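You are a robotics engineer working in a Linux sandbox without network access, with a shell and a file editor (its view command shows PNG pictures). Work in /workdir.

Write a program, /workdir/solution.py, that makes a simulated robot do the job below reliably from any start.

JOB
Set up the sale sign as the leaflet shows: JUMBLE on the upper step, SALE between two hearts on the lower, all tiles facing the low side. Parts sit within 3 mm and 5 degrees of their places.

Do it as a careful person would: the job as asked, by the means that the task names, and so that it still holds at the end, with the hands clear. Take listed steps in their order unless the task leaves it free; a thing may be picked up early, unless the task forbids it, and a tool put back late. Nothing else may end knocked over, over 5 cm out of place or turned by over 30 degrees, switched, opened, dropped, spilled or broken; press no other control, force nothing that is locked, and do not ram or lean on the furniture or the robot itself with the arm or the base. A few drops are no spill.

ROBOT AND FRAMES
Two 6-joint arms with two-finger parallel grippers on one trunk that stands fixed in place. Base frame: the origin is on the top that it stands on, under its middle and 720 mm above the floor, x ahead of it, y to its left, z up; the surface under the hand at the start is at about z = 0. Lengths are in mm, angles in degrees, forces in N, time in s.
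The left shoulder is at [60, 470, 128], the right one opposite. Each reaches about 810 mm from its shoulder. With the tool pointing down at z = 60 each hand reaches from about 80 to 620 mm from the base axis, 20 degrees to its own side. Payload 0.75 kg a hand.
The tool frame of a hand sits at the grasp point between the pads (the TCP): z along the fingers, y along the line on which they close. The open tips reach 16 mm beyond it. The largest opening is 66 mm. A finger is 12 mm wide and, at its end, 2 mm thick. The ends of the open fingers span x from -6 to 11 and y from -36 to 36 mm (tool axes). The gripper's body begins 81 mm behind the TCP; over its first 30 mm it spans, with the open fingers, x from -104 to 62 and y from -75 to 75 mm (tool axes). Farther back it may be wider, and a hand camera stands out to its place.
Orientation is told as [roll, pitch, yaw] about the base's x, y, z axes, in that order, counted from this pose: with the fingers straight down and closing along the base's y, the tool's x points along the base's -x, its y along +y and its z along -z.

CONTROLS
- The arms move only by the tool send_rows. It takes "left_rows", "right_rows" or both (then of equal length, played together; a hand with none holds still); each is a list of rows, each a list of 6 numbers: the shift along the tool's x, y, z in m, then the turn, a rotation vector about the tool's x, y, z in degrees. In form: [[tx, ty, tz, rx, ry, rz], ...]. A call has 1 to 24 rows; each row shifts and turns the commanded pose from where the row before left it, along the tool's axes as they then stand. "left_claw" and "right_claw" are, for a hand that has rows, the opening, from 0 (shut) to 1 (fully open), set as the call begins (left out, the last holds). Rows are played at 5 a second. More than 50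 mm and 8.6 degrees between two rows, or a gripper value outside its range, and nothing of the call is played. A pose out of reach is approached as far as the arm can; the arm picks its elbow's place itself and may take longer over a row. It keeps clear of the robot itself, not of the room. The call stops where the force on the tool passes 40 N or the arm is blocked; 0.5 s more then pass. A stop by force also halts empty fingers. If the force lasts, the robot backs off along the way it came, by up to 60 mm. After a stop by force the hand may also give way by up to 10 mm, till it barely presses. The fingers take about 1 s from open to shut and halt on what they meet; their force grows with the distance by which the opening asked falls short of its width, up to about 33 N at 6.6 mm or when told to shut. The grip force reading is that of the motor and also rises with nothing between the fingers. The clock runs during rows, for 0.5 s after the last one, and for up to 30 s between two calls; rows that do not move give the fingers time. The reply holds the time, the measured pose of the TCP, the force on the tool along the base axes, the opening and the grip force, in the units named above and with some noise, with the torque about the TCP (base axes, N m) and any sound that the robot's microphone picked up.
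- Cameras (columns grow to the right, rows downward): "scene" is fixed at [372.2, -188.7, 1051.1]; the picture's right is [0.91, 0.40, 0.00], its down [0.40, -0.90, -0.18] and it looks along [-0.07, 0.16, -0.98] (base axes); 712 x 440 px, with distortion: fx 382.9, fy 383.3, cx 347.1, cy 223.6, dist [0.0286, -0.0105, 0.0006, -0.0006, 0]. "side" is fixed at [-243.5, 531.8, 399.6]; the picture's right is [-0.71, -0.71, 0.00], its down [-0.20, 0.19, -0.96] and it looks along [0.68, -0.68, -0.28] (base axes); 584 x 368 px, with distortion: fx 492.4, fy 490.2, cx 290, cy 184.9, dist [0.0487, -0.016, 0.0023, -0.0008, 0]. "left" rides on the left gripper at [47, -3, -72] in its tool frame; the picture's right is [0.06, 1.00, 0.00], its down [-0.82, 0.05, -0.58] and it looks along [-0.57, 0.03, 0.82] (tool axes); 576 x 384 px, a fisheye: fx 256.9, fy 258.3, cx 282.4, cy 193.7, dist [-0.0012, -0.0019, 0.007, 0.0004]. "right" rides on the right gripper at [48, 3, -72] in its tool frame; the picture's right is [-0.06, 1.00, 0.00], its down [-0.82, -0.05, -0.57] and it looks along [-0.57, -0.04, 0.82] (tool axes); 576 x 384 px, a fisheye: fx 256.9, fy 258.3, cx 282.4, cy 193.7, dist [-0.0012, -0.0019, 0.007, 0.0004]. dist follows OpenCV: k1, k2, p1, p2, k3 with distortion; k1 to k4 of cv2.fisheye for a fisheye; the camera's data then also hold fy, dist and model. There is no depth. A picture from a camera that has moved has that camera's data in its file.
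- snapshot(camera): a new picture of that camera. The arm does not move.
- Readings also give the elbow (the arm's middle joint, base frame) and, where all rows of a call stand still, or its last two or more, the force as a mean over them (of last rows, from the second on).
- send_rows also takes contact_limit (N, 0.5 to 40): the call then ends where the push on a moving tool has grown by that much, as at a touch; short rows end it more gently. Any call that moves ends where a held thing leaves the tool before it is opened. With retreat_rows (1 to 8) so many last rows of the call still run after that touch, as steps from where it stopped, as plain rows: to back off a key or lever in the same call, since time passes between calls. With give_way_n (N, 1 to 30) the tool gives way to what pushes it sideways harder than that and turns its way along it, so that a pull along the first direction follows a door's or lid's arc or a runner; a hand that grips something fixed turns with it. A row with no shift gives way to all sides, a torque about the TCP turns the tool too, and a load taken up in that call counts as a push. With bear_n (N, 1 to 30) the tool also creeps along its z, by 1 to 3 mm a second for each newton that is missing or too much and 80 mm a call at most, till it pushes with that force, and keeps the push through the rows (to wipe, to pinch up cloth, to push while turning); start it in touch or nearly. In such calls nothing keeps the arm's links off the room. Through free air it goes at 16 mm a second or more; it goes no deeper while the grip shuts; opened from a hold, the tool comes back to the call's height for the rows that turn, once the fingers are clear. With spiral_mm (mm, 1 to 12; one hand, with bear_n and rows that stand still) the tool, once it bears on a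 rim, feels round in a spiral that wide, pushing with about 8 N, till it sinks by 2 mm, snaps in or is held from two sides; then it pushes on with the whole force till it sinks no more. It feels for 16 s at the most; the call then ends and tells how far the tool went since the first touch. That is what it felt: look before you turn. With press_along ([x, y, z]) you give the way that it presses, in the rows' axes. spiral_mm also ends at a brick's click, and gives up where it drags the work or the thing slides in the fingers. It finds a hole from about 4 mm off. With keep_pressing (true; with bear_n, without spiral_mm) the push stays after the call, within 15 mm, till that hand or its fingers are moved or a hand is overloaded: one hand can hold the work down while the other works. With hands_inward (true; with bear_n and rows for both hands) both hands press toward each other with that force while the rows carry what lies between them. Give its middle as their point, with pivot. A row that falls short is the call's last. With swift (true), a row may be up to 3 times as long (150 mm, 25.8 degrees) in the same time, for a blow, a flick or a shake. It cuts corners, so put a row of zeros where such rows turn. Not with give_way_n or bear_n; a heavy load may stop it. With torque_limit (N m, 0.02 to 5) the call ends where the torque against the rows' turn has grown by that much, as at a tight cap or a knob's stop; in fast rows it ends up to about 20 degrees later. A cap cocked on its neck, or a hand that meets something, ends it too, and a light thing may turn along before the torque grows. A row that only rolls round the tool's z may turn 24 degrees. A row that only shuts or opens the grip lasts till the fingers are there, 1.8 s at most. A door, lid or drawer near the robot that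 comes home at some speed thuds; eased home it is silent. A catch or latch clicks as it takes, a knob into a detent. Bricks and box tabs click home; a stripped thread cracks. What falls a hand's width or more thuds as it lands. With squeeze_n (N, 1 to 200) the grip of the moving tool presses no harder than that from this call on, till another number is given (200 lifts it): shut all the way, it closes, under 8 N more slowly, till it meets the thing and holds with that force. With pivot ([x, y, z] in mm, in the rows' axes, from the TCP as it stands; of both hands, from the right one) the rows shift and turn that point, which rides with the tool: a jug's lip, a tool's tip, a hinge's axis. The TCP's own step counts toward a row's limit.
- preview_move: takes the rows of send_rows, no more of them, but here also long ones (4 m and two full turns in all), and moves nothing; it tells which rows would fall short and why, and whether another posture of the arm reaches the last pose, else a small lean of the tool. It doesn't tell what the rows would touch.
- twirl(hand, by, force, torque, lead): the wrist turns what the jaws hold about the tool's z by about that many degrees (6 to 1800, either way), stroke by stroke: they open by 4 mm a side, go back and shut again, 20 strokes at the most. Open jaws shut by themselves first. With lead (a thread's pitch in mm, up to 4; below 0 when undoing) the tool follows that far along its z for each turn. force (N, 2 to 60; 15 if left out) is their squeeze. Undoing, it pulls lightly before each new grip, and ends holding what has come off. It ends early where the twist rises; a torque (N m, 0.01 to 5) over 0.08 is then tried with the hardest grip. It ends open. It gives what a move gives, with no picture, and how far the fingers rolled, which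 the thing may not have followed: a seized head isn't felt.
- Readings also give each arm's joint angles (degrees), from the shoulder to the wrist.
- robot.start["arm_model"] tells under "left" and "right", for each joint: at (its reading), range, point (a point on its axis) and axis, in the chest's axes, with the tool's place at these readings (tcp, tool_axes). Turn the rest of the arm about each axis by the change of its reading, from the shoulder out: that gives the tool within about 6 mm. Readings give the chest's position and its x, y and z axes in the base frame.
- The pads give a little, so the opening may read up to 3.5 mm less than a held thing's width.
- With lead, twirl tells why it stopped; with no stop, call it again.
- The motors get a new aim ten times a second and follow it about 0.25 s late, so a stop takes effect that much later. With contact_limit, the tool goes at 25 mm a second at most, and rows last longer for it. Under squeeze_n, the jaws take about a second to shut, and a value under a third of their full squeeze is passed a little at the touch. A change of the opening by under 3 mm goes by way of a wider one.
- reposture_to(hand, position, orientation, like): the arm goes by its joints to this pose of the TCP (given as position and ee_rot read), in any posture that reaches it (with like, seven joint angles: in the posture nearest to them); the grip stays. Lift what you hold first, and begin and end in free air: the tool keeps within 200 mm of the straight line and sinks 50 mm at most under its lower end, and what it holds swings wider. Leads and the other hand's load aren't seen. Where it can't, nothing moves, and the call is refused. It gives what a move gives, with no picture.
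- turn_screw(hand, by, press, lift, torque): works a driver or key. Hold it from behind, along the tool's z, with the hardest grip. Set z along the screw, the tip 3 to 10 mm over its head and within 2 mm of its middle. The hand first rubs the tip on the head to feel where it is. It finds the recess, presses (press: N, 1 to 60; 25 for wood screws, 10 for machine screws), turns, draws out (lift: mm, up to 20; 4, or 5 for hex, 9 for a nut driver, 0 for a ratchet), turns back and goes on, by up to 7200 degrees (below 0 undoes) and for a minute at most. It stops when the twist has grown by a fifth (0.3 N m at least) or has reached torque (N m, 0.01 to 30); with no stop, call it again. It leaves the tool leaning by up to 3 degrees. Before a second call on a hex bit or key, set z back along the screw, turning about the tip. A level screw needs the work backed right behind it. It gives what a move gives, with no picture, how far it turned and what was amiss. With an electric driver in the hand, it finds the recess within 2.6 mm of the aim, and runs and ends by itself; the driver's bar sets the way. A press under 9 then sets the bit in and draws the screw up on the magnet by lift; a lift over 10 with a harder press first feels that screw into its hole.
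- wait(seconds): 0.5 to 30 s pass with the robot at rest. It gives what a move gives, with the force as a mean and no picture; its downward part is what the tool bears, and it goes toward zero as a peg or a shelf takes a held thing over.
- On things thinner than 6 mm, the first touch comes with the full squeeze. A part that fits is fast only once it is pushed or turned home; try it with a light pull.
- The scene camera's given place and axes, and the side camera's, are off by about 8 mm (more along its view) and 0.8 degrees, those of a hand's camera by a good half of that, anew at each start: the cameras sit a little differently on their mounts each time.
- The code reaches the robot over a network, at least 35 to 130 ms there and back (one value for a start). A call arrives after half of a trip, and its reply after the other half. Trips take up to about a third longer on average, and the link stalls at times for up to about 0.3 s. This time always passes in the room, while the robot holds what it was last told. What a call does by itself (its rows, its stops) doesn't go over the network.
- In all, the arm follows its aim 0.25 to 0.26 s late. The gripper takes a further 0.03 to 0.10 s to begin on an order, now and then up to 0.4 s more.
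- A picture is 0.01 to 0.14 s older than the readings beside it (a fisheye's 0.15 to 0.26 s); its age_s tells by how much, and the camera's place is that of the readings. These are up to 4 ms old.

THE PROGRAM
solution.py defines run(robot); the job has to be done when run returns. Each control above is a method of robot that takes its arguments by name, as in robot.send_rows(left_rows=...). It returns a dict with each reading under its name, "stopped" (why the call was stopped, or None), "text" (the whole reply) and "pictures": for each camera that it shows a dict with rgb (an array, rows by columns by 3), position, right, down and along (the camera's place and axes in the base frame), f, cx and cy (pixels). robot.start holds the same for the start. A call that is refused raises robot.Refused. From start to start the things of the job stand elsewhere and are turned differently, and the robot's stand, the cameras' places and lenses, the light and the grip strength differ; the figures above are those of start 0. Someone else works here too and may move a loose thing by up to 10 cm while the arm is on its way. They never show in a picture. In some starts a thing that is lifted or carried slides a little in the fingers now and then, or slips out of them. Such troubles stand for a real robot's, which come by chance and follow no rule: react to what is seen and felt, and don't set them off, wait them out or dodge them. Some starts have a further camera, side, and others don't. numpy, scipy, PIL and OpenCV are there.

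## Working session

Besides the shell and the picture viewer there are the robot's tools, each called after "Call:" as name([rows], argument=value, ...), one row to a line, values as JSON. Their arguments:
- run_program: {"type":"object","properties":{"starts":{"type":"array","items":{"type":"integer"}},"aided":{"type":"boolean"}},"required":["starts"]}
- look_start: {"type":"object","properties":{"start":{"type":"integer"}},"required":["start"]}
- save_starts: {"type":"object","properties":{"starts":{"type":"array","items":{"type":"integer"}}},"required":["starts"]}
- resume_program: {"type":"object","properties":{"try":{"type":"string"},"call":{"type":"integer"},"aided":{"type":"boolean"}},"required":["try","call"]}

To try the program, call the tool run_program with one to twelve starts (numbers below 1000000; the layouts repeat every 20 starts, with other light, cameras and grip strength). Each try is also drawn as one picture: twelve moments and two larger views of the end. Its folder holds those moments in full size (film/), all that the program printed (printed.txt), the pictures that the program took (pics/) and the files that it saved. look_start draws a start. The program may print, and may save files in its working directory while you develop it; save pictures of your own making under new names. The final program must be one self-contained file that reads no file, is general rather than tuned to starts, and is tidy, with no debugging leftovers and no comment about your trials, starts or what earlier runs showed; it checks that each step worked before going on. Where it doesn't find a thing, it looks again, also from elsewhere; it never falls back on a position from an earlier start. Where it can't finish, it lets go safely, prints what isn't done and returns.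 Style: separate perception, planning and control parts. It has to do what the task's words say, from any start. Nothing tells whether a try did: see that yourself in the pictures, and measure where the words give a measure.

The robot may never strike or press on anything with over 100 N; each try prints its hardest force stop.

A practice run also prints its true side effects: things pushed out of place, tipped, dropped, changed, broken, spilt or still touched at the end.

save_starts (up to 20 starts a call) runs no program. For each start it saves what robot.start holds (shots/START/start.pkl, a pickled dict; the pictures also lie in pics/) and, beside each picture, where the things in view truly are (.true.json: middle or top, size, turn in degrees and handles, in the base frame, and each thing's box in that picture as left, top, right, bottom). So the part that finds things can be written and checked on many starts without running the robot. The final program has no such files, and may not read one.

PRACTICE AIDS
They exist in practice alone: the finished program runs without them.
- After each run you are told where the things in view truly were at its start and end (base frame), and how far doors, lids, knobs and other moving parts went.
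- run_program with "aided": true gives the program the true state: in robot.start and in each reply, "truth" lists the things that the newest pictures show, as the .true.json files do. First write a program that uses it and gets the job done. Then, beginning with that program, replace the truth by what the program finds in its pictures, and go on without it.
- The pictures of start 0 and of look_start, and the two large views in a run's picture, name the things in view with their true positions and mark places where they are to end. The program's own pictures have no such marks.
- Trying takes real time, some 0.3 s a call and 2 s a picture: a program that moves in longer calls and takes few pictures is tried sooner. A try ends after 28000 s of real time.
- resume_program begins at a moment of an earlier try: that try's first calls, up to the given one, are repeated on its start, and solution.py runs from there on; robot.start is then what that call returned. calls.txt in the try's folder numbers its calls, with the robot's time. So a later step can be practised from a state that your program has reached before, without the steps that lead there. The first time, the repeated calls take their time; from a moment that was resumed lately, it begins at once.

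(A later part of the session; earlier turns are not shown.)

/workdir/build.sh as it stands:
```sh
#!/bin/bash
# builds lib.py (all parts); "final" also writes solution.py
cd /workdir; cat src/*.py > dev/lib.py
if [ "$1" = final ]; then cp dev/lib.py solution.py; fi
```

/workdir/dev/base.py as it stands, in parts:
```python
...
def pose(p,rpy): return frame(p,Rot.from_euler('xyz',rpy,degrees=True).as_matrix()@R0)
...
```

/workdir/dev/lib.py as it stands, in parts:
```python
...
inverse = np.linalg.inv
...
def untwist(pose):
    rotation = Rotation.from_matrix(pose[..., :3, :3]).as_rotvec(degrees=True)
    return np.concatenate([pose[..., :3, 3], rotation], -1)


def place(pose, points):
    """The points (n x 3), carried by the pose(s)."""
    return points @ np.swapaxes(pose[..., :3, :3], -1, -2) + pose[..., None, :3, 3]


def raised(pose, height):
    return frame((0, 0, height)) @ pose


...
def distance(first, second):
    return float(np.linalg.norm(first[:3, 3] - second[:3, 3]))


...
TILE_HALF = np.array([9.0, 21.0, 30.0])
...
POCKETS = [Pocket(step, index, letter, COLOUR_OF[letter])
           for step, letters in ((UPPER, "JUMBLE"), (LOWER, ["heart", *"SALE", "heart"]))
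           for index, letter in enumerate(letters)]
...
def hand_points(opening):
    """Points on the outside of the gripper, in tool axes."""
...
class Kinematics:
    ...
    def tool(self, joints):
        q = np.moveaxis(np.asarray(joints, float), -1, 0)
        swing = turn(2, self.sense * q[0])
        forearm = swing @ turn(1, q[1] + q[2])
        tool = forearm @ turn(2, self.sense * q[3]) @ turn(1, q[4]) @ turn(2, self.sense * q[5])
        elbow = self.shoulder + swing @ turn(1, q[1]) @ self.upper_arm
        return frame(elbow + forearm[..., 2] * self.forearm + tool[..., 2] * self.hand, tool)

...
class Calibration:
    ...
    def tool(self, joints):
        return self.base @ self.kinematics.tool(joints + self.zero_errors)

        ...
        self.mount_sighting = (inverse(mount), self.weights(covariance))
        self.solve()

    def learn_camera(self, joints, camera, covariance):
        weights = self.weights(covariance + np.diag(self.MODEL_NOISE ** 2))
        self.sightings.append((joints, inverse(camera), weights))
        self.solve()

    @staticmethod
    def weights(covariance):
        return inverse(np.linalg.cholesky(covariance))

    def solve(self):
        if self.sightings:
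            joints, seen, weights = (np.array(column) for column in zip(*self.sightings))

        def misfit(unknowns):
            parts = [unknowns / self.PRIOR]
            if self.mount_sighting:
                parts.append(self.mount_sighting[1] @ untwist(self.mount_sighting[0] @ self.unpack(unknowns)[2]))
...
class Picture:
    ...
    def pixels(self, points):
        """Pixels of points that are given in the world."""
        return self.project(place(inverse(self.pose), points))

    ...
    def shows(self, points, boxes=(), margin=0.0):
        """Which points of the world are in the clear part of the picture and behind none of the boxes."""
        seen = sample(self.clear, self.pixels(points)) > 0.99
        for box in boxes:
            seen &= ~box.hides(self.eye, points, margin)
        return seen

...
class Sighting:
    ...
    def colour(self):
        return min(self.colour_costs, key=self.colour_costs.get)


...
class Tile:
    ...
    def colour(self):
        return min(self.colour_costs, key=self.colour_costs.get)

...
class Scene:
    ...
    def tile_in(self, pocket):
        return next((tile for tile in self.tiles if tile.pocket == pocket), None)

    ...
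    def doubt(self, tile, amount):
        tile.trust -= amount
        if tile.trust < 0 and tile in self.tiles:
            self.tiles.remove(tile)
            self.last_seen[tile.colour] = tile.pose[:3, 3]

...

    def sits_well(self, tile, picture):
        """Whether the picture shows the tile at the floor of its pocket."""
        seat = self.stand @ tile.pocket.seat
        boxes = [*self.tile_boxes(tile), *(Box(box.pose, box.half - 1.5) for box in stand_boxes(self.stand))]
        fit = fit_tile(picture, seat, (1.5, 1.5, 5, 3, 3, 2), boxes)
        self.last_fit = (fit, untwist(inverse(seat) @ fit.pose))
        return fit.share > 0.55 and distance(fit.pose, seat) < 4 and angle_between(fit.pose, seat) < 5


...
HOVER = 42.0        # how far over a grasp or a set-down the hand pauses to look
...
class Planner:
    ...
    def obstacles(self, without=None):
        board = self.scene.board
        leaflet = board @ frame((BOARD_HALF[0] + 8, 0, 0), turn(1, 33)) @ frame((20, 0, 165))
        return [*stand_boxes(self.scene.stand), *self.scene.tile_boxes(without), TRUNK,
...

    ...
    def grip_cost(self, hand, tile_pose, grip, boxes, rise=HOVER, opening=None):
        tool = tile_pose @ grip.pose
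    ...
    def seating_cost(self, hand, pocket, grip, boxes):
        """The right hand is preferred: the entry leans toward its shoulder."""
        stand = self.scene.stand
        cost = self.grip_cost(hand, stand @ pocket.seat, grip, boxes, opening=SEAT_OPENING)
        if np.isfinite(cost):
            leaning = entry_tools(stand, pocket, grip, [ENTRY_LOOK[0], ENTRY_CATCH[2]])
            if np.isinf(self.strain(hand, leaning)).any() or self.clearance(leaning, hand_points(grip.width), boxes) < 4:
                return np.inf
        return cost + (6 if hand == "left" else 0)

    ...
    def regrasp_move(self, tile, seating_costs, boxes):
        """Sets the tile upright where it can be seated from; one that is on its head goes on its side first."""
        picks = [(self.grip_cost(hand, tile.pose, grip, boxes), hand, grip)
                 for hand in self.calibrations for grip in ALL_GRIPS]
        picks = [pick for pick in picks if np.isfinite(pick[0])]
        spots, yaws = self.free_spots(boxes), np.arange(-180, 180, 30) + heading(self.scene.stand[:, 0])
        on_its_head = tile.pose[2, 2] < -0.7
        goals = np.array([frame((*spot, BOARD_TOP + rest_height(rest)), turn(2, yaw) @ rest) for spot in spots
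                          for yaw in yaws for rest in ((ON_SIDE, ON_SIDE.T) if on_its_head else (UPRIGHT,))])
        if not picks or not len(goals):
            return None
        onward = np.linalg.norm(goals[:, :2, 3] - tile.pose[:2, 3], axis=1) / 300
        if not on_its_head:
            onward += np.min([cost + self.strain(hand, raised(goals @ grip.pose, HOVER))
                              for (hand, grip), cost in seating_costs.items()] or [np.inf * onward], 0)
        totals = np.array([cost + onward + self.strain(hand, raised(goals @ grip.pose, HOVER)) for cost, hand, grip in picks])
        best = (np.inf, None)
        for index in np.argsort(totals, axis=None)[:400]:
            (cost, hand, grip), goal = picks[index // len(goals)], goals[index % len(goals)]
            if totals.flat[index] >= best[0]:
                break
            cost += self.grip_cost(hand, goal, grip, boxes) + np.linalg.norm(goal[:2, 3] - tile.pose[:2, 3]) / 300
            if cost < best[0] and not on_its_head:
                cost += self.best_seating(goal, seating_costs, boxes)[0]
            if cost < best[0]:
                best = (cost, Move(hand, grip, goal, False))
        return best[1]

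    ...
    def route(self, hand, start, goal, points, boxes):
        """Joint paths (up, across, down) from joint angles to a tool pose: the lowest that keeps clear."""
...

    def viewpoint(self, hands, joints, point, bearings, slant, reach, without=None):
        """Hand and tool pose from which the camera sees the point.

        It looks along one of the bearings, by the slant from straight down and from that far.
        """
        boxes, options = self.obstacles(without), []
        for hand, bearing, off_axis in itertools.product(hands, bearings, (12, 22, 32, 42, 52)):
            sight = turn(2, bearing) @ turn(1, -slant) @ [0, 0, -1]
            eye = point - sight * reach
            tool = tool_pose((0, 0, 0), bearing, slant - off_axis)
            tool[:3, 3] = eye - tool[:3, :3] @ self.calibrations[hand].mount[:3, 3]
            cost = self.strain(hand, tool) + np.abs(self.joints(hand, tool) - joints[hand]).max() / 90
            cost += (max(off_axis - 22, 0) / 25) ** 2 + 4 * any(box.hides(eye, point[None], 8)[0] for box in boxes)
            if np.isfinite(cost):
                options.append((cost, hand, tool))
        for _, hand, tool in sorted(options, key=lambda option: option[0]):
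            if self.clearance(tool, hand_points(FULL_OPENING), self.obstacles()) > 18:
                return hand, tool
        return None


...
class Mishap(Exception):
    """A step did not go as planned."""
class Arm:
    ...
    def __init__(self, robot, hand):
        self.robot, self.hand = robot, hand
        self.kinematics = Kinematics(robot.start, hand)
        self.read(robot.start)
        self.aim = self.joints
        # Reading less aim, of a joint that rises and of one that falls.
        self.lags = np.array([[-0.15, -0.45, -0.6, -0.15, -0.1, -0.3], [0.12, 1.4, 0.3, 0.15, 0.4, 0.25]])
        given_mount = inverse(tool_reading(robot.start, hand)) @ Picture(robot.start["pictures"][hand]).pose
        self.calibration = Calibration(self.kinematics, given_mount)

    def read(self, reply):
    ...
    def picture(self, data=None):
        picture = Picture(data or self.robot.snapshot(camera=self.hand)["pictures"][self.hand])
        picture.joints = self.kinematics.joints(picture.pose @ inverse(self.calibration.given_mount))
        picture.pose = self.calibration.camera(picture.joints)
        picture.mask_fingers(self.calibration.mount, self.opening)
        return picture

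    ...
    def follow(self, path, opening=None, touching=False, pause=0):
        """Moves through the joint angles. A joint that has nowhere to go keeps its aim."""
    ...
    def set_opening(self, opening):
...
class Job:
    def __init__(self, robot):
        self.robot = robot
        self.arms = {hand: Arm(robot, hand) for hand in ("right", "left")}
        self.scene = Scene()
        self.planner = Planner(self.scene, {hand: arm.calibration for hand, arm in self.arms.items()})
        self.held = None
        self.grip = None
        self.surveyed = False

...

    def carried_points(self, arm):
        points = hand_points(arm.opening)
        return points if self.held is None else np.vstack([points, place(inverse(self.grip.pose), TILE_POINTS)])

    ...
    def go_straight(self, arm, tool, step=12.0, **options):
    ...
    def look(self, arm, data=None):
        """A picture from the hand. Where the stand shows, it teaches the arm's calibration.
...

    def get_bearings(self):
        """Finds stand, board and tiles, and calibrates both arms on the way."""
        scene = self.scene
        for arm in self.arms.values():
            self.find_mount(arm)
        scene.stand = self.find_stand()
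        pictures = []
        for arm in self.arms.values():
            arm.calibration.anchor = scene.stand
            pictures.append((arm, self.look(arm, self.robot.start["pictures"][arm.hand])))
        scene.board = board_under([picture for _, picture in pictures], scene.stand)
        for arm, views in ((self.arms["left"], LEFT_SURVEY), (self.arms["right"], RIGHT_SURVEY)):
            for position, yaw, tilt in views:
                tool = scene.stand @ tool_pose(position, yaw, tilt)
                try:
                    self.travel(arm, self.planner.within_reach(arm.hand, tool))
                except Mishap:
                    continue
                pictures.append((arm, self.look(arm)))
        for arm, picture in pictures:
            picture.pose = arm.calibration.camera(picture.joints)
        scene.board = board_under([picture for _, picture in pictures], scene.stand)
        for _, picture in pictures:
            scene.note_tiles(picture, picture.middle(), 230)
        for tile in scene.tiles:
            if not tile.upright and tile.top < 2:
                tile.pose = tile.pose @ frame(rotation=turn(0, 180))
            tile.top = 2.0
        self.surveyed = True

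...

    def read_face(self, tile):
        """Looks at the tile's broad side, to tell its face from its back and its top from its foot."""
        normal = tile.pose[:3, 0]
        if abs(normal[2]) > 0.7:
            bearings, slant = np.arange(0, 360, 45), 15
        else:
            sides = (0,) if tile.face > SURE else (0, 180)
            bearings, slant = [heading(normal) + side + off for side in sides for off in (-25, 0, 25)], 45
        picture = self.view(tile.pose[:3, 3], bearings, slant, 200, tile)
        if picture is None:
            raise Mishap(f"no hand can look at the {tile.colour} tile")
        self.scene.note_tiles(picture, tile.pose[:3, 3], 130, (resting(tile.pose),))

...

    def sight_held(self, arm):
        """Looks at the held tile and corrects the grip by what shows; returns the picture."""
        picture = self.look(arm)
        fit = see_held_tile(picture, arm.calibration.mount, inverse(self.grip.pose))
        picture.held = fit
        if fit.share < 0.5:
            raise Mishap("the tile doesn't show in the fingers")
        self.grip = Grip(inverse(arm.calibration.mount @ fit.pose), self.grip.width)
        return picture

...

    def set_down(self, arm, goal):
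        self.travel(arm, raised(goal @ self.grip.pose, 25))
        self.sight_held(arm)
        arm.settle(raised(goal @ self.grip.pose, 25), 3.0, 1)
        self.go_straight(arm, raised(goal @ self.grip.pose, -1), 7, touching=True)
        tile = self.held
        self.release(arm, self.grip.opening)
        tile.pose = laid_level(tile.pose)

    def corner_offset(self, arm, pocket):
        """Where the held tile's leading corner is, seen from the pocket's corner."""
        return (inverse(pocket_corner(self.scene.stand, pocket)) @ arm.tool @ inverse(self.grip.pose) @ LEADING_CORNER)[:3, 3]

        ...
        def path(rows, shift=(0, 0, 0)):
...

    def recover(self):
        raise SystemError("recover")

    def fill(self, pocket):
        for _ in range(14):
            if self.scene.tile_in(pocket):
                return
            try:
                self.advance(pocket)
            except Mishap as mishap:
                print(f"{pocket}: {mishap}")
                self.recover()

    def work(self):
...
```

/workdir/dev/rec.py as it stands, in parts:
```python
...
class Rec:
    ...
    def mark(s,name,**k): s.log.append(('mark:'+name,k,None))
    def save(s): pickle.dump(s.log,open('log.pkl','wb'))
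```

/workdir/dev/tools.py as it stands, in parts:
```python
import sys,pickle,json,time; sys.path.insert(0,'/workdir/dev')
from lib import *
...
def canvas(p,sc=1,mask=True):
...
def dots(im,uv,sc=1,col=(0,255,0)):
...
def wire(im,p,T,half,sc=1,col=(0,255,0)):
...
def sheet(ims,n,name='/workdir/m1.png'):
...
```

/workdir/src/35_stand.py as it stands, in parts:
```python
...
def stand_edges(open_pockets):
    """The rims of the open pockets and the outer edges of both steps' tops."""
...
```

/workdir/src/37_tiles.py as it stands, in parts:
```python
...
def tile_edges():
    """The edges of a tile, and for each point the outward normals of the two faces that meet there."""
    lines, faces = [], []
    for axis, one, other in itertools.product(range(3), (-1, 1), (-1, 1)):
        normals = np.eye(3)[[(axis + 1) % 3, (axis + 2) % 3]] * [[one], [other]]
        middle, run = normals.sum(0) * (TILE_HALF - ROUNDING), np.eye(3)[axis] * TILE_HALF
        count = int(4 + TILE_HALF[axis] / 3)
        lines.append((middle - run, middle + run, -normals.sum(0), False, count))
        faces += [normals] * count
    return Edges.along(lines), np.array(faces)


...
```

```bash
cd /workdir && python - <<'EOF'
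import re
p='/workdir/src/70_job.py'; s=open(p).read()
s=s.replace("        self.held = None\n        self.grip = None\n","")
s=s.replace("self.held","arm.tile").replace("self.grip","arm.grip")
s=s.replace('''    def carried_points(self, arm):
        points = hand_points(arm.opening)
''','''    @staticmethod
    def carried_points(arm, opening):
        points = hand_points(opening)
''')
s=s.replace('''        legs = self.planner.route(arm.hand, arm.joints, tool, self.carried_points(arm), self.planner.obstacles(arm.tile))
        if legs is None:
            raise Mishap(f"no clear way for the {arm.hand} hand")
        for leg in legs:
            arm.follow(leg, opening if leg is legs[-1] else None)
''','''        points = self.carried_points(arm, max(arm.opening, opening or 0))
        legs = self.planner.route(arm.hand, arm.joints, tool, points, self.planner.obstacles(arm.tile))
        if legs is None:
            raise Mishap(f"no clear way for the {arm.hand} hand")
        for leg in legs:
            arm.follow(leg, opening if leg is legs[-1] else None)
        if opening and abs(arm.opening - opening) > 1.5:
            arm.set_opening(opening)
''')
s=s.replace('''    def recover(self):
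        raise SystemError("recover")
''','''    def recover(self):
        """Empties the hands after a mishap, and raises them."""
        for arm in self.arms.values():
            if arm.tile and abs(arm.opening - arm.grip.width) > 6:
                arm.tile.pose = arm.tool
                self.scene.doubt(arm.tile, 2)
                arm.tile = None
            if arm.tile:
                raise SystemError("still holding")
            elif arm.tool[2, 3] < 110:
                arm.set_opening(max(arm.opening + 10, 40))
                self.go_straight(arm, raised(arm.tool, HOVER))
''')
s=s.replace("picture.held = fit\n        ","")
open(p,'w').write(s)
p='/workdir/src/60_control.py'; s=open(p).read()
s=s.replace("        self.aim = self.joints\n        # Reading","        self.aim = self.joints\n        self.tile, self.grip = None, None\n        # Reading")
open(p,'w').write(s)
p='/workdir/src/50_plan.py'; s=open(p).read()
s=s.replace("picks = [(self.grip_cost(hand, tile.pose, grip, boxes), hand, grip)","picks = [(self.grip_cost(hand, tile.pose, grip, boxes) + grip.width / 16, hand, grip)")
open(p,'w').write(s)
EOF
./build.sh
cat > dev/devrun.py <<'EOF'
"""dev wrapper: runs lib.Job with diagnostics written to out.txt"""
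import sys; sys.path.insert(0,'/workdir/dev')
import lib, traceback, builtins
from tools import *
from rec import Rec
F=None; RB=None
def log(*a): F.write(f'{RB.t:5.0f} '+' '.join(str(x) for x in a)+'\n'); F.flush()
def fmt(v): return ' '.join(f'{x:.1f}' for x in v)
def wrap(cls,name,before=None,after=None):
    f=getattr(cls,name)
    def g(self,*a,**k):
        if before: before(self,*a,**k)
        r=f(self,*a,**k)
        if after: after(self,r,*a,**k)
        return r
    setattr(cls,name,g)
def snap(j): RB.mark('state',n=sum(e[0]=='snapshot' for e in RB.log),state=pickle.dumps((j.scene,{h:(a.calibration,a.joints,a.opening,a.grip,a.tile and j.scene.tiles.index(a.tile)) for h,a in j.arms.items()})))
def install():
    lib.print=lambda *a: (log('PRINT',*a),builtins.print(*a))
    wrap(Job,'get_bearings',after=lambda j,r: (log('bearings',len(j.scene.tiles),'tiles',[len(a.calibration.sightings) for a in j.arms.values()],' '.join(f'{t.colour[:3]}:{t.trust:.1f}/{t.face:.1f}' for t in j.scene.tiles)),setattr(j,'stand0',j.scene.stand)))
    wrap(Job,'look',before=lambda j,*a: snap(j))
    def tk(j,arm,tile,grip): j._p=tile.pose
    wrap(Job,'take',before=tk,after=lambda j,r,arm,tile,grip: log('take',arm.hand,tile.colour,r,f'w{grip.width:.0f}/{arm.opening} moved',fmt(untwist(inverse(j._p)@tile.pose)[[0,1,5]]),'at',fmt(tile.pose[:3,3]),'off',fmt(untwist(inverse(grip.pose)@arm.grip.pose)[[0,2,4]]) if r else ''))
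    def sh(j,arm): j._g=arm.grip.pose
    wrap(Job,'sight_held',before=sh,after=lambda j,p,arm: log('  held',fmt(untwist(inverse(j._g)@arm.grip.pose)),f'stand {p.stand.matched}/{p.stand.tried}',fmt(untwist(inverse(j.stand0)@j.scene.stand)[[0,1,5]])))
    wrap(Job,'corner_offset',after=lambda j,r,*a: log('  corner',fmt(r)))
    wrap(Job,'read_face',after=lambda j,r,t: log('read_face',t.colour,f'{t.face:.1f} {t.top:.1f}'))
    wrap(Job,'search',before=lambda j,c,n: log('search',c,fmt(n)))
    wrap(Job,'set_down',after=lambda j,r,arm,g: log('set_down',fmt(g[:3,3])))
    wrap(Scene,'sits_well',after=lambda s,r,t,p: log('  sits',t.pocket,r,f'{s.last_fit[0].matched}/{s.last_fit[0].tried}',fmt(s.last_fit[1]),f'stand {p.stand.matched}/{p.stand.tried}'))
def run(robot,main=None):
    global F,RB
    F=open('out.txt','w'); RB=Rec(robot); install()
    try: (main or lib.run)(RB)
    except Exception: traceback.print_exc(file=F); print('EXCEPTION')
    RB.save(); F.close()
EOF
cat > solution.py <<'EOF'
import sys; sys.path.insert(0,'/workdir/dev')
from devrun import run
EOF
```

```text
(no output)
```

Call:
run_program(starts=[0,4,11], aided=true)

```text
start 0: the program ran to its end; ended at 373 s after 204 calls; force stops 0; side effects: sign tile is still touched; sign tile does not stay where it was left; picture: runs/007_start0/film.png
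truly, at the start (base frame, mm): red letter tile middle [475.0, 108.0, 42.0], turned -99.0 degrees; orange letter tile middle [345.0, -415.0, 42.0], turned -88.0 degrees; yellow letter tile middle [308.0, -314.0, 42.0], turned -68.0 degrees; green letter tile middle [430.0, 195.0, 42.0], turned -86.0 degrees; blue letter tile middle [237.0, -319.0, 42.0], turned 16.0 degrees; purple letter tile middle [220.0, 108.0, 42.0], turned -106.0 degrees; heart tile middle [260.0, 195.0, 42.0], turned -108.0 degrees; teal letter tile middle [308.0, 125.0, 42.0], turned 25.0 degrees; pink letter tile middle [430.0, -415.0, 42.0], turned -99.0 degrees; blue letter tile middle [475.0, -328.0, 42.0], turned -100.0 degrees; purple letter tile middle [390.0, 108.0, 42.0], turned -72.0 degrees; heart tile middle [357.0, 207.0, 42.0], turned 136.0 degrees; stepped sign stand middle [317.0, -110.0, 51.0], turned -90.0 degrees; cream job board middle [345.0, -110.0, 6.0], turned -90.0 degrees; brown letter tile middle [390.0, -328.0, 42.0], turned -78.0 degrees; sale sign leaflet middle [646.0, -161.0, 133.0], turned -89.0 degrees
truly, at the end (base frame, mm): red letter tile middle [200.0, 5.0, 42.0], turned -120.0 degrees; orange letter tile middle [345.0, -38.0, 106.0], turned -90.0 degrees; yellow letter tile middle [345.0, -86.0, 106.0], turned -90.0 degrees; green letter tile middle [345.0, -134.0, 106.0], turned -90.0 degrees; blue letter tile middle [345.0, -182.0, 106.0], turned -90.0 degrees; purple letter tile middle [220.0, 108.0, 42.0], turned -106.0 degrees; heart tile middle [282.0, 6.0, 101.0], turned -87.0 degrees; teal letter tile middle [308.0, 125.0, 42.0], turned 25.0 degrees; pink letter tile middle [430.0, -415.0, 42.0], turned -99.0 degrees; blue letter tile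 middle [475.0, -328.0, 42.0], turned -100.0 degrees; purple letter tile middle [345.0, -230.0, 106.0], turned -90.0 degrees; heart tile middle [357.0, 207.0, 42.0], turned 136.0 degrees; stepped sign stand middle [317.0, -110.0, 51.0], turned -90.0 degrees; cream job board middle [345.0, -110.0, 6.0], turned -90.0 degrees; brown letter tile middle [390.0, -328.0, 42.0], turned -78.0 degrees; sale sign leaflet middle [646.0, -161.0, 133.0], turned -89.0 degrees
J in pocket 1 of the upper step: no hand can look at the red tile
J in pocket 1 of the upper step: no hand can look at the red tile
J in pocket 1 of the upper step: no hand can look at the red tile
J in pocket 1 of the upper step: no hand can look at the red tile
J in pocket 1 of the upper step: no hand can look at the red tile
J in pocket 1 of the upper step: no hand can look at the red tile
J in pocket 1 of the upper step: no hand can look at the red tile
J in pocket 1 of the upper step: no hand can look at the red tile
J in pocket 1 of the upper step: no hand can look at the red tile
J in pocket 1 of the upper step: no hand can look at the red tile
heart in pocket 1 of the lower step: the stand doesn't show where it was
EXCEPTION

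start 4: the program ran to its end; ended at 158 s after 82 calls; force stops 0; side effects: sign tile is still touched; picture: runs/007_start4/film.png
truly, at the start (base frame, mm): red letter tile middle [525.0, 108.0, 42.0], turned -99.0 degrees; orange letter tile middle [413.0, -419.0, 42.0], turned 87.0 degrees; yellow letter tile middle [368.0, -313.0, 42.0], turned -3.0 degrees; green letter tile middle [480.0, 195.0, 42.0], turned -86.0 degrees; blue letter tile middle [275.0, -313.0, 42.0], turned 152.0 degrees; purple letter tile middle [270.0, 108.0, 42.0], turned -106.0 degrees; heart tile middle [310.0, 195.0, 42.0], turned -108.0 degrees; teal letter tile middle [355.0, 108.0, 42.0], turned -78.0 degrees; pink letter tile middle [480.0, -415.0, 42.0], turned -99.0 degrees; blue letter tile middle [513.0, -316.0, 42.0], turned -36.0 degrees; purple letter tile middle [440.0, 108.0, 42.0], turned -72.0 degrees; heart tile middle [385.0, 214.0, 42.0], turned 74.0 degrees; stepped sign stand middle [367.0, -110.0, 51.0], turned -90.0 degrees; cream job board middle [395.0, -110.0, 6.0], turned -90.0 degrees; brown letter tile middle [440.0, -328.0, 42.0], turned -78.0 degrees; grey letter tile middle [310.0, -415.0, 42.0], turned -91.0 degrees
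truly, at the end (base frame, mm): red letter tile middle [395.0, 10.0, 106.0], turned -90.0 degrees; orange letter tile middle [392.0, -41.0, 142.0], turned -89.0 degrees; yellow letter tile middle [368.0, -313.0, 42.0], turned -3.0 degrees; green letter tile middle [480.0, 195.0, 42.0], turned -86.0 degrees; blue letter tile middle [275.0, -313.0, 42.0], turned 152.0 degrees; purple letter tile middle [270.0, 108.0, 42.0], turned -106.0 degrees; heart tile middle [310.0, 195.0, 42.0], turned -108.0 degrees; teal letter tile middle [355.0, 108.0, 42.0], turned -78.0 degrees; pink letter tile middle [480.0, -415.0, 42.0], turned -99.0 degrees; blue letter tile middle [513.0, -316.0, 42.0], turned -36.0 degrees; purple letter tile middle [440.0, 108.0, 42.0], turned -72.0 degrees; heart tile middle [385.0, 214.0, 42.0], turned 74.0 degrees; stepped sign stand middle [367.0, -110.0, 51.0], turned -90.0 degrees; cream job board middle [395.0, -110.0, 6.0], turned -90.0 degrees; brown letter tile middle [440.0, -328.0, 42.0], turned -78.0 degrees; sale sign leaflet middle [699.0, -118.0, 133.0], turned -90.0 degrees
U in pocket 2 of the upper step: U in pocket 2 of the upper step did not go in
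EXCEPTION

start 11: the program ran to its end; ended at 386 s after 217 calls; force stops 1, the hardest at 47 N; side effects: sign tile is still touched; sign tile is still touched; picture: runs/007_start11/film.png
truly, at the start (base frame, mm): red letter tile middle [544.0, 77.0, 42.0], turned -150.0 degrees; orange letter tile middle [395.0, -465.0, 42.0], turned -88.0 degrees; yellow letter tile middle [355.0, -378.0, 42.0], turned -95.0 degrees; green letter tile middle [480.0, 145.0, 42.0], turned -86.0 degrees; blue letter tile middle [270.0, -378.0, 42.0], turned -85.0 degrees; purple letter tile middle [270.0, 58.0, 42.0], turned -106.0 degrees; heart tile middle [297.0, 159.0, 42.0], turned 44.0 degrees; teal letter tile middle [355.0, 58.0, 42.0], turned -78.0 degrees; pink letter tile middle [480.0, -465.0, 42.0], turned -99.0 degrees; blue letter tile middle [525.0, -378.0, 42.0], turned -100.0 degrees; purple letter tile middle [440.0, 58.0, 42.0], turned -72.0 degrees; heart tile middle [395.0, 145.0, 42.0], turned -91.0 degrees; stepped sign stand middle [367.0, -160.0, 51.0], turned -90.0 degrees; cream job board middle [395.0, -160.0, 6.0], turned -90.0 degrees; brown letter tile middle [440.0, -378.0, 42.0], turned -78.0 degrees; grey letter tile middle [310.0, -465.0, 42.0], turned -91.0 degrees
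truly, at the end (base frame, mm): red letter tile middle [395.0, -40.0, 106.0], turned -90.0 degrees; orange letter tile middle [395.0, -88.0, 106.0], turned -90.0 degrees; yellow letter tile middle [395.0, -136.0, 106.0], turned -90.0 degrees; green letter tile middle [395.0, -184.0, 106.0], turned -90.0 degrees; blue letter tile middle [395.0, -232.0, 106.0], turned -90.0 degrees; purple letter tile middle [270.0, 58.0, 42.0], turned -106.0 degrees; heart tile middle [252.0, -50.0, 102.0], turned -91.0 degrees; teal letter tile middle [355.0, 58.0, 42.0], turned -78.0 degrees; pink letter tile middle [480.0, -465.0, 42.0], turned -99.0 degrees; blue letter tile middle [525.0, -378.0, 42.0], turned -100.0 degrees; purple letter tile middle [395.0, -280.0, 106.0], turned -90.0 degrees; heart tile middle [249.0, -49.0, 42.0], turned -90.0 degrees; stepped sign stand middle [368.0, -160.0, 51.0], turned -90.0 degrees; grey letter tile middle [310.0, -465.0, 42.0], turned -91.0 degrees; cream job board middle [395.0, -160.0, 6.0], turned -90.0 degrees; brown letter tile middle [440.0, -378.0, 42.0], turned -78.0 degrees
heart in pocket 1 of the lower step: the left arm was stopped: stopped in row 6 (left hand): the force on the tool passed its limit at 47 N (the readings are from after the stop); the commanded pose is now the measured one
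EXCEPTION
```

```bash
cd /workdir; cat runs/007_start4/out.txt | cut -c1-200
```

```text
   38 bearings 15 tiles [5, 4] yel:1.0/2.6 blu:1.0/2.2 whi:0.8/0.5 red:0.8/2.8 whi:1.0/0.0 gre:0.8/2.1 pur:0.9/0.6 pur:1.0/0.9 tea:1.0/2.3 whi:0.1/0.0 gre:0.7/1.3 blu:0.8/1.9 ora:0.7/1.1 bro:0.7/1.1 p
   53 take left red True w18/17.1 moved 2.5 -1.9 -4.4 at 536.4 102.0 43.4 off 0.4 0.4 0.0
   61   held -0.9 0.2 4.1 -0.0 0.2 0.2 stand 49/55 0.0 0.0 -0.0
   66 set_down 259.9 12.4 42.0
   82 take right red True w18/16.9 moved -1.6 -2.2 1.2 at 257.5 13.3 40.5 off -2.1 -1.7 -0.5
   87   held 0.5 -0.2 2.9 -0.2 1.1 0.0 stand 111/116 1.4 -1.2 0.2
   91   corner -1.5 1.5 -4.0
   97   held -0.1 -0.0 0.0 -0.3 2.2 0.1 stand 108/133 0.5 -2.2 0.0
  100   corner -0.8 2.0 -4.8
  102   corner -0.3 2.4 -12.1
  105   sits J in pocket 1 of the upper step True 51/60 -0.8 -0.8 1.8 -0.3 1.5 -0.0 stand 92/119
  117 take right orange True w18/16.9 moved 1.1 -1.9 -0.2 at 404.1 -416.7 42.6 off -0.3 0.5 0.0
  131   held 1.7 -0.0 2.4 0.2 0.8 -0.1 stand 168/183 0.5 -1.1 0.1
  135   corner -0.9 1.4 -3.9
  142   held 0.1 -0.1 -0.1 -0.6 0.6 -0.2 stand 172/188 0.5 -1.0 0.2
  146   corner -1.0 1.2 -3.1
  152   held -0.2 -0.0 0.2 -0.1 0.8 -0.1 stand 168/183 0.7 -1.1 0.2
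  156   corner -0.9 1.7 -3.1
  158 PRINT U in pocket 2 of the upper step: U in pocket 2 of the upper step did not go in
Traceback (most recent call last):
  File "/workdir/dev/lib.py", line 1725, in fill
    self.advance(pocket)
    ~~~~~~~~~~~~^^^^^^^^
  File "/workdir/dev/lib.py", line 1705, in advance
    self.seat(arm, pocket) if move.to_pocket else self.set_down(arm, move.goal)
    ~~~~~~~~~^^^^^^^^^^^^^
  File "/workdir/dev/lib.py", line 1683, in seat
    raise Mishap(f"{pocket} did not go in")
lib.Mishap: U in pocket 2 of the upper step did not go in

During handling of the above exception, another exception occurred:

Traceback (most recent call last):
  File "/workdir/dev/devrun.py", line 34, in run
    try: (main or lib.run)(RB)
         ~~~~~~~~~~~~~~~~~^^^^
  File "/workdir/dev/lib.py", line 1739, in run
    Job(robot).work()
    ~~~~~~~~~~~~~~~^^
  File "/workdir/dev/lib.py", line 1733, in work
    self.fill(pocket)
    ~~~~~~~~~^^^^^^^^
  File "/workdir/dev/lib.py", line 1728, in fill
    self.recover()
    ~~~~~~~~~~~~^^
  File "/workdir/dev/lib.py", line 1715, in recover
    raise SystemError("still holding")
SystemError: still holding
```

```bash
cd /workdir; grep -v '^ *File\|^    [a-z~^]' runs/007_start0/out.txt | uniq -f1 | cut -c1-150 | head -70; echo; grep -v '^ *File\|^    [a-z~^]' runs/007_start11/out.txt | cut -c1-150 | head -64
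```

```text
   39 bearings 15 tiles [5, 4] yel:1.0/0.9 bro:0.7/1.2 tea:1.0/2.3 red:1.0/2.9 whi:1.0/0.5 gre:0.9/2.0 whi:1.0/2.9 pur:1.0/2.8 pur:0.5/0.6 red:0.2/0.0
   55 take left red True w42/40.9 moved 0.7 3.8 1.6 at 486.7 106.2 45.5 off 1.6 -0.7 0.1
   63   held -0.2 0.0 2.2 0.1 0.5 0.1 stand 165/171 1.6 1.9 -0.8
   68 set_down 210.0 6.3 42.0
   82 take right red False w18/40.0 moved -0.0 -0.0 -0.0 at 210.3 6.6 42.0 off 
   82 search red 210.3 6.6 42.0
   89 read_face red 2.0 0.0
   89 PRINT J in pocket 1 of the upper step: no hand can look at the red tile
   99 take right orange True w18/16.8 moved -1.8 2.5 -0.1 at 342.5 -415.9 42.2 off -0.9 0.2 -0.4
  106   held -1.1 -0.0 3.5 0.4 -0.1 -0.1 stand 151/159 0.5 3.2 -0.2
  110   corner 0.8 -3.2 -7.5
  111   corner 1.0 -2.4 -12.2
  114   sits U in pocket 2 of the upper step True 56/60 -0.0 0.3 1.5 -1.0 -0.2 -0.0 stand 164/191
  126 take right yellow True w18/16.8 moved -1.0 -2.2 0.7 at 307.6 -316.5 41.6 off 0.9 -0.4 -0.1
  133   held 0.4 0.0 4.1 0.6 -0.4 -0.1 stand 146/158 1.5 -1.7 -0.1
  136   corner -0.8 1.3 -7.2
  138   corner -0.9 1.8 -12.2
  141   sits M in pocket 3 of the upper step True 56/60 0.1 0.4 3.0 -0.8 -0.5 -0.6 stand 178/213
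  157 take left green True w18/16.8 moved -3.5 -7.9 -0.4 at 438.9 186.8 42.6 off 1.5 0.7 0.2
  166   held -3.5 0.1 5.2 0.1 -0.7 0.0 stand 101/114 3.8 0.2 -0.1
  171 set_down 208.5 -83.7 42.0
  193 take right green True w18/16.8 moved -5.0 -2.5 0.2 at 198.2 -88.1 40.2 off -0.6 1.7 0.2
  200   held -0.6 -0.2 3.3 -0.4 -0.5 -0.2 stand 142/156 0.6 -1.6 -0.1
  204   corner -0.7 1.3 -7.8
  205   corner -1.0 1.2 -12.6
  209   sits B in pocket 4 of the upper step True 49/60 0.5 -0.2 3.1 -2.1 -1.3 -0.6 stand 184/218
  219 take right blue True w18/16.8 moved 0.2 1.0 -0.0 at 235.2 -318.9 41.1 off 1.2 -0.1 0.2
  230   held 1.7 -0.2 4.5 -0.2 0.2 -0.1 stand 154/171 0.5 -1.0 -0.0
  233   corner -1.3 0.8 -7.8
  234   corner -1.3 1.0 -12.3
  238   sits L in pocket 5 of the upper step True 53/60 0.4 -0.0 3.4 -1.8 -1.1 -0.5 stand 211/257
  252 take left purple True w18/16.8 moved 0.8 -1.2 -0.0 at 399.1 105.1 42.4 off -0.3 -1.6 -0.2
  261   held 1.0 -0.0 5.2 -0.1 -0.9 0.1 stand 104/115 3.6 0.2 -0.1
  266 set_down 208.5 -83.7 42.0
  286 take right purple True w18/16.8 moved -4.6 -2.2 -0.0 at 200.2 -86.8 40.8 off 1.0 0.7 0.5
  294   held -1.1 -0.0 4.7 0.3 -0.5 -0.1 stand 107/152 0.2 -4.0 -0.0
  298   corner 1.3 3.2 -0.5
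  304   held 0.2 -0.0 -0.1 -0.5 -0.4 -0.3 stand 109/152 -0.1 -4.2 -0.0
  307   corner -1.0 3.9 -6.7
  308   corner -1.2 3.6 -12.1
  312   sits E in pocket 6 of the upper step True 53/60 0.7 0.1 3.1 -2.4 -1.6 -0.5 stand 175/225
  318 read_face white 2.3 3.8
  326 take left white True w18/16.8 moved -0.1 0.1 -1.4 at 269.9 194.2 43.4 off -1.6 -2.0 -0.3
  342   held -2.6 0.1 1.3 -0.1 -0.1 0.1 stand 88/108 2.0 1.1 -0.1
  347 set_down 208.5 -83.7 42.0
  368 take right white True w18/16.8 moved -4.6 -2.7 -1.0 at 206.8 -85.8 40.9 off 0.2 0.4 0.1
  373   held -0.6 0.0 3.2 0.4 -0.4 -0.1 stand 66/117 0.3 -1.8 0.0
  373 PRINT heart in pocket 1 of the lower step: the stand doesn't show where it was
Traceback (most recent call last):
lib.Mishap: the stand doesn't show where it was

During handling of the above exception, another exception occurred:

Traceback (most recent call last):
SystemError: still holding

   35 bearings 14 tiles [5, 4] yel:1.0/1.9 tea:1.0/2.5 gre:0.9/2.3 pur:1.0/0.6 pur:1.0/1.7 red:0.6/1.4 whi:1.0/2.9 whi:0.7/0.0 gre:0.8/1.3 blu:0.6/0.0
   52 take left red True w42/40.7 moved 2.1 -0.4 0.8 at 548.7 72.0 45.6 off 0.3 0.3 0.2
   60   held 0.7 -0.1 4.1 0.0 -0.7 0.0 stand 185/216 1.7 0.2 -0.2
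   66 set_down 258.0 -50.4 42.0
   83 take right red True w18/16.9 moved -1.2 -3.1 1.1 at 254.7 -51.9 40.5 off 2.1 0.9 0.5
   87   held -1.5 -0.1 3.5 0.1 0.4 0.1 stand 110/118 3.0 0.3 0.4
   91   corner -0.4 0.5 -1.9
   94   held 0.0 -0.0 0.2 0.1 -0.5 -0.0 stand 117/128 0.9 -0.2 0.4
   98   corner -1.3 0.9 -8.2
   99   corner -1.1 1.1 -13.4
  103   sits J in pocket 1 of the upper step True 50/60 -0.8 -0.0 1.2 -1.8 1.8 -0.2 stand 103/116
  114 take right orange True w18/16.9 moved -0.8 2.6 -0.5 at 406.6 -470.3 42.3 off -0.7 1.3 -0.5
  123   held -1.7 0.1 0.8 0.5 0.2 -0.3 stand 153/163 -0.0 -0.2 0.3
  126   corner -1.0 0.9 -7.2
  128   corner -1.1 1.2 -13.8
  131   sits U in pocket 2 of the upper step True 51/60 -0.8 -0.4 2.3 -0.7 1.6 -0.6 stand 152/158
  142 take right yellow True w18/16.9 moved -2.3 0.2 -6.5 at 365.2 -384.4 42.9 off -1.7 0.4 -0.4
  151   held -0.9 0.4 -5.6 0.8 -0.4 -0.6 stand 150/154 -0.2 0.3 0.2
  154   corner -0.6 0.7 -8.1
  156   corner -0.8 1.1 -13.8
  158   sits M in pocket 3 of the upper step True 49/60 0.3 0.4 2.7 -0.5 -0.6 -0.2 stand 156/186
  173 take left green True w18/16.9 moved -1.2 -2.5 0.5 at 481.9 136.8 43.8 off -0.4 -2.0 0.2
  181   held -3.1 0.0 2.5 0.0 -1.5 -0.0 stand 62/83 1.8 -0.8 -0.1
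  186 set_down 258.0 -50.4 42.0
  206 take right green True w18/16.9 moved -2.9 -0.3 0.2 at 251.0 -52.1 40.8 off -0.3 -0.7 0.3
  213   held -1.9 0.0 -3.3 0.3 -0.9 -0.2 stand 158/165 -0.3 0.2 0.3
  217   corner -0.7 0.8 -6.9
  218   corner -1.1 0.9 -13.4
  220   sits B in pocket 4 of the upper step True 51/60 -0.9 -0.1 3.0 -0.9 1.5 -0.4 stand 169/189
  230 take right blue True w18/16.9 moved 0.5 -0.9 -1.9 at 279.6 -387.0 43.2 off -0.9 1.2 -0.4
  237   held 0.0 0.2 0.5 0.2 -0.8 -0.3 stand 157/160 -0.6 0.5 0.3
  241   corner -0.3 0.5 -8.6
  242   corner -0.6 0.9 -13.4
  244   sits L in pocket 5 of the upper step True 53/60 -0.9 -0.0 2.4 -2.4 1.6 -0.0 stand 192/226
  261 take left purple True w18/16.9 moved -1.0 -2.4 -0.3 at 443.8 51.1 43.1 off -5.9 -1.4 -0.6
  269   held -1.8 -0.1 1.2 -0.4 -1.6 0.4 stand 70/87 2.0 -1.1 0.1
  275 set_down 258.0 -50.4 42.0
  296 take right purple True w18/16.9 moved -3.0 -0.8 0.2 at 254.1 -53.0 41.2 off -1.2 2.6 0.2
  304   held -0.5 -0.1 1.3 0.2 -0.8 -0.2 stand 127/147 -1.0 0.8 0.4
  308   corner -0.7 -0.0 -8.9
  309   corner -1.0 -0.2 -12.7
  312   sits E in pocket 6 of the upper step True 47/49 -0.8 -0.0 2.2 -2.1 1.7 -0.2 stand 160/208
  322 take left white True w18/16.9 moved 0.5 2.2 0.1 at 396.3 137.5 42.6 off -1.6 -0.4 0.0
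  333   held -2.6 -0.0 2.5 0.4 -2.3 0.1 stand 62/81 1.9 1.7 0.1
  339 set_down 258.0 -50.4 42.0
  354 take right white False w18/40.0 moved -0.0 -0.0 -0.0 at 253.2 -52.4 42.0 off 
  365 read_face white 2.5 2.9
  374 take left white True w18/16.9 moved 2.5 -3.6 1.5 at 298.0 152.7 42.7 off 3.1 1.3 -0.3
  383   held -0.1 -0.4 9.4 -1.2 -1.8 0.6 stand 81/100 0.8 -1.6 -0.3
  386 PRINT heart in pocket 1 of the lower step: the left arm was stopped: stopped in row 6 (left hand): the force on the tool passed its limit at 47 
Traceback (most recent call last):
lib.Mishap: the left arm was stopped: stopped in row 6 (left hand): the force on the tool passed its limit at 47 N (the readings are from after the st

During handling of the above exception, another exception occurred:

Traceback (most recent call last):
SystemError: still holding
```

```bash
cd /workdir/dev; sed -i 's/^ROUNDING = .*$//; s/(TILE_HALF - ROUNDING)/TILE_HALF/' ../src/37_tiles.py; ../build.sh; cat >> tools.py <<'EOF'
class FakeRobot:
    def __init__(s,start): s.start=start
def replay(run):
    """yields (index, time, job, arm, picture data, truth) for every snapshot of a logged run"""
    L=pickle.load(open(f'/workdir/runs/{run}/log.pkl','rb')); n=0; t=0; state=None
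    for i,(name,kw,r) in enumerate(L):
        if r and 't' in r: t=r['t']
        if name=='mark:state': state=kw['state']
        if name=='snapshot':
            n+=1; hand=kw['camera']
            if hand not in('left','right'): continue
            j=Job(FakeRobot(L[0][2])); sc,arms=pickle.loads(state); j.scene=sc; j.surveyed=len(sc.tiles)>0
            for h,(c,q,o,g,ti) in arms.items():
                a=j.arms[h]; a.calibration,a.joints,a.opening,a.grip=c,q,o,g; a.tile=None if ti is None else sc.tiles[ti]
            j.planner=Planner(sc,{h:a.calibration for h,a in j.arms.items()})
            tr=r.get('truth') or next((e[2]['truth'] for e in L[i:] if e[2] and e[2].get('truth')),None)
            yield n,t,j,j.arms[hand],r['pictures'][hand],tr
EOF
cat > v.py <<'EOF'
"""v.py run:t run:t ... : shows the pictures nearest those times with the scene's tiles"""
from tools import *
ims=[]
for a in sys.argv[1:]:
    run,ts=a.split(':'); R=list(replay(run))
    for t in ts.split(','):
        n,tt,j,arm,d,tr=min(R,key=lambda e:abs(e[1]-float(t))); p=j.look(arm,d); im=canvas(p,1.3,False)
        for x in j.scene.tiles:
            if x is not arm.tile and distance(x.pose,p.pose)<400: wire(im,p,x.pose,TILE_HALF,1.3)
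        P=place(j.scene.stand,stand_edges([k for k in POCKETS if not j.scene.tile_in(k)]).points[::2]); dots(im,p.pixels(P[p.shows(P)]),1.3,(255,255,0))
        cv2.putText(im,f'{run} {tt:.0f} {arm.hand} {p.stand.matched}/{p.stand.tried}',(5,20),0,.6,(0,255,255),2); ims.append(im[:440,40:-40])
sheet(ims,min(3,len(ims)))
EOF
python v.py 007_start0:82,373,294 007_start11:354,383 007_start4:53
```

```text
(no output)
```

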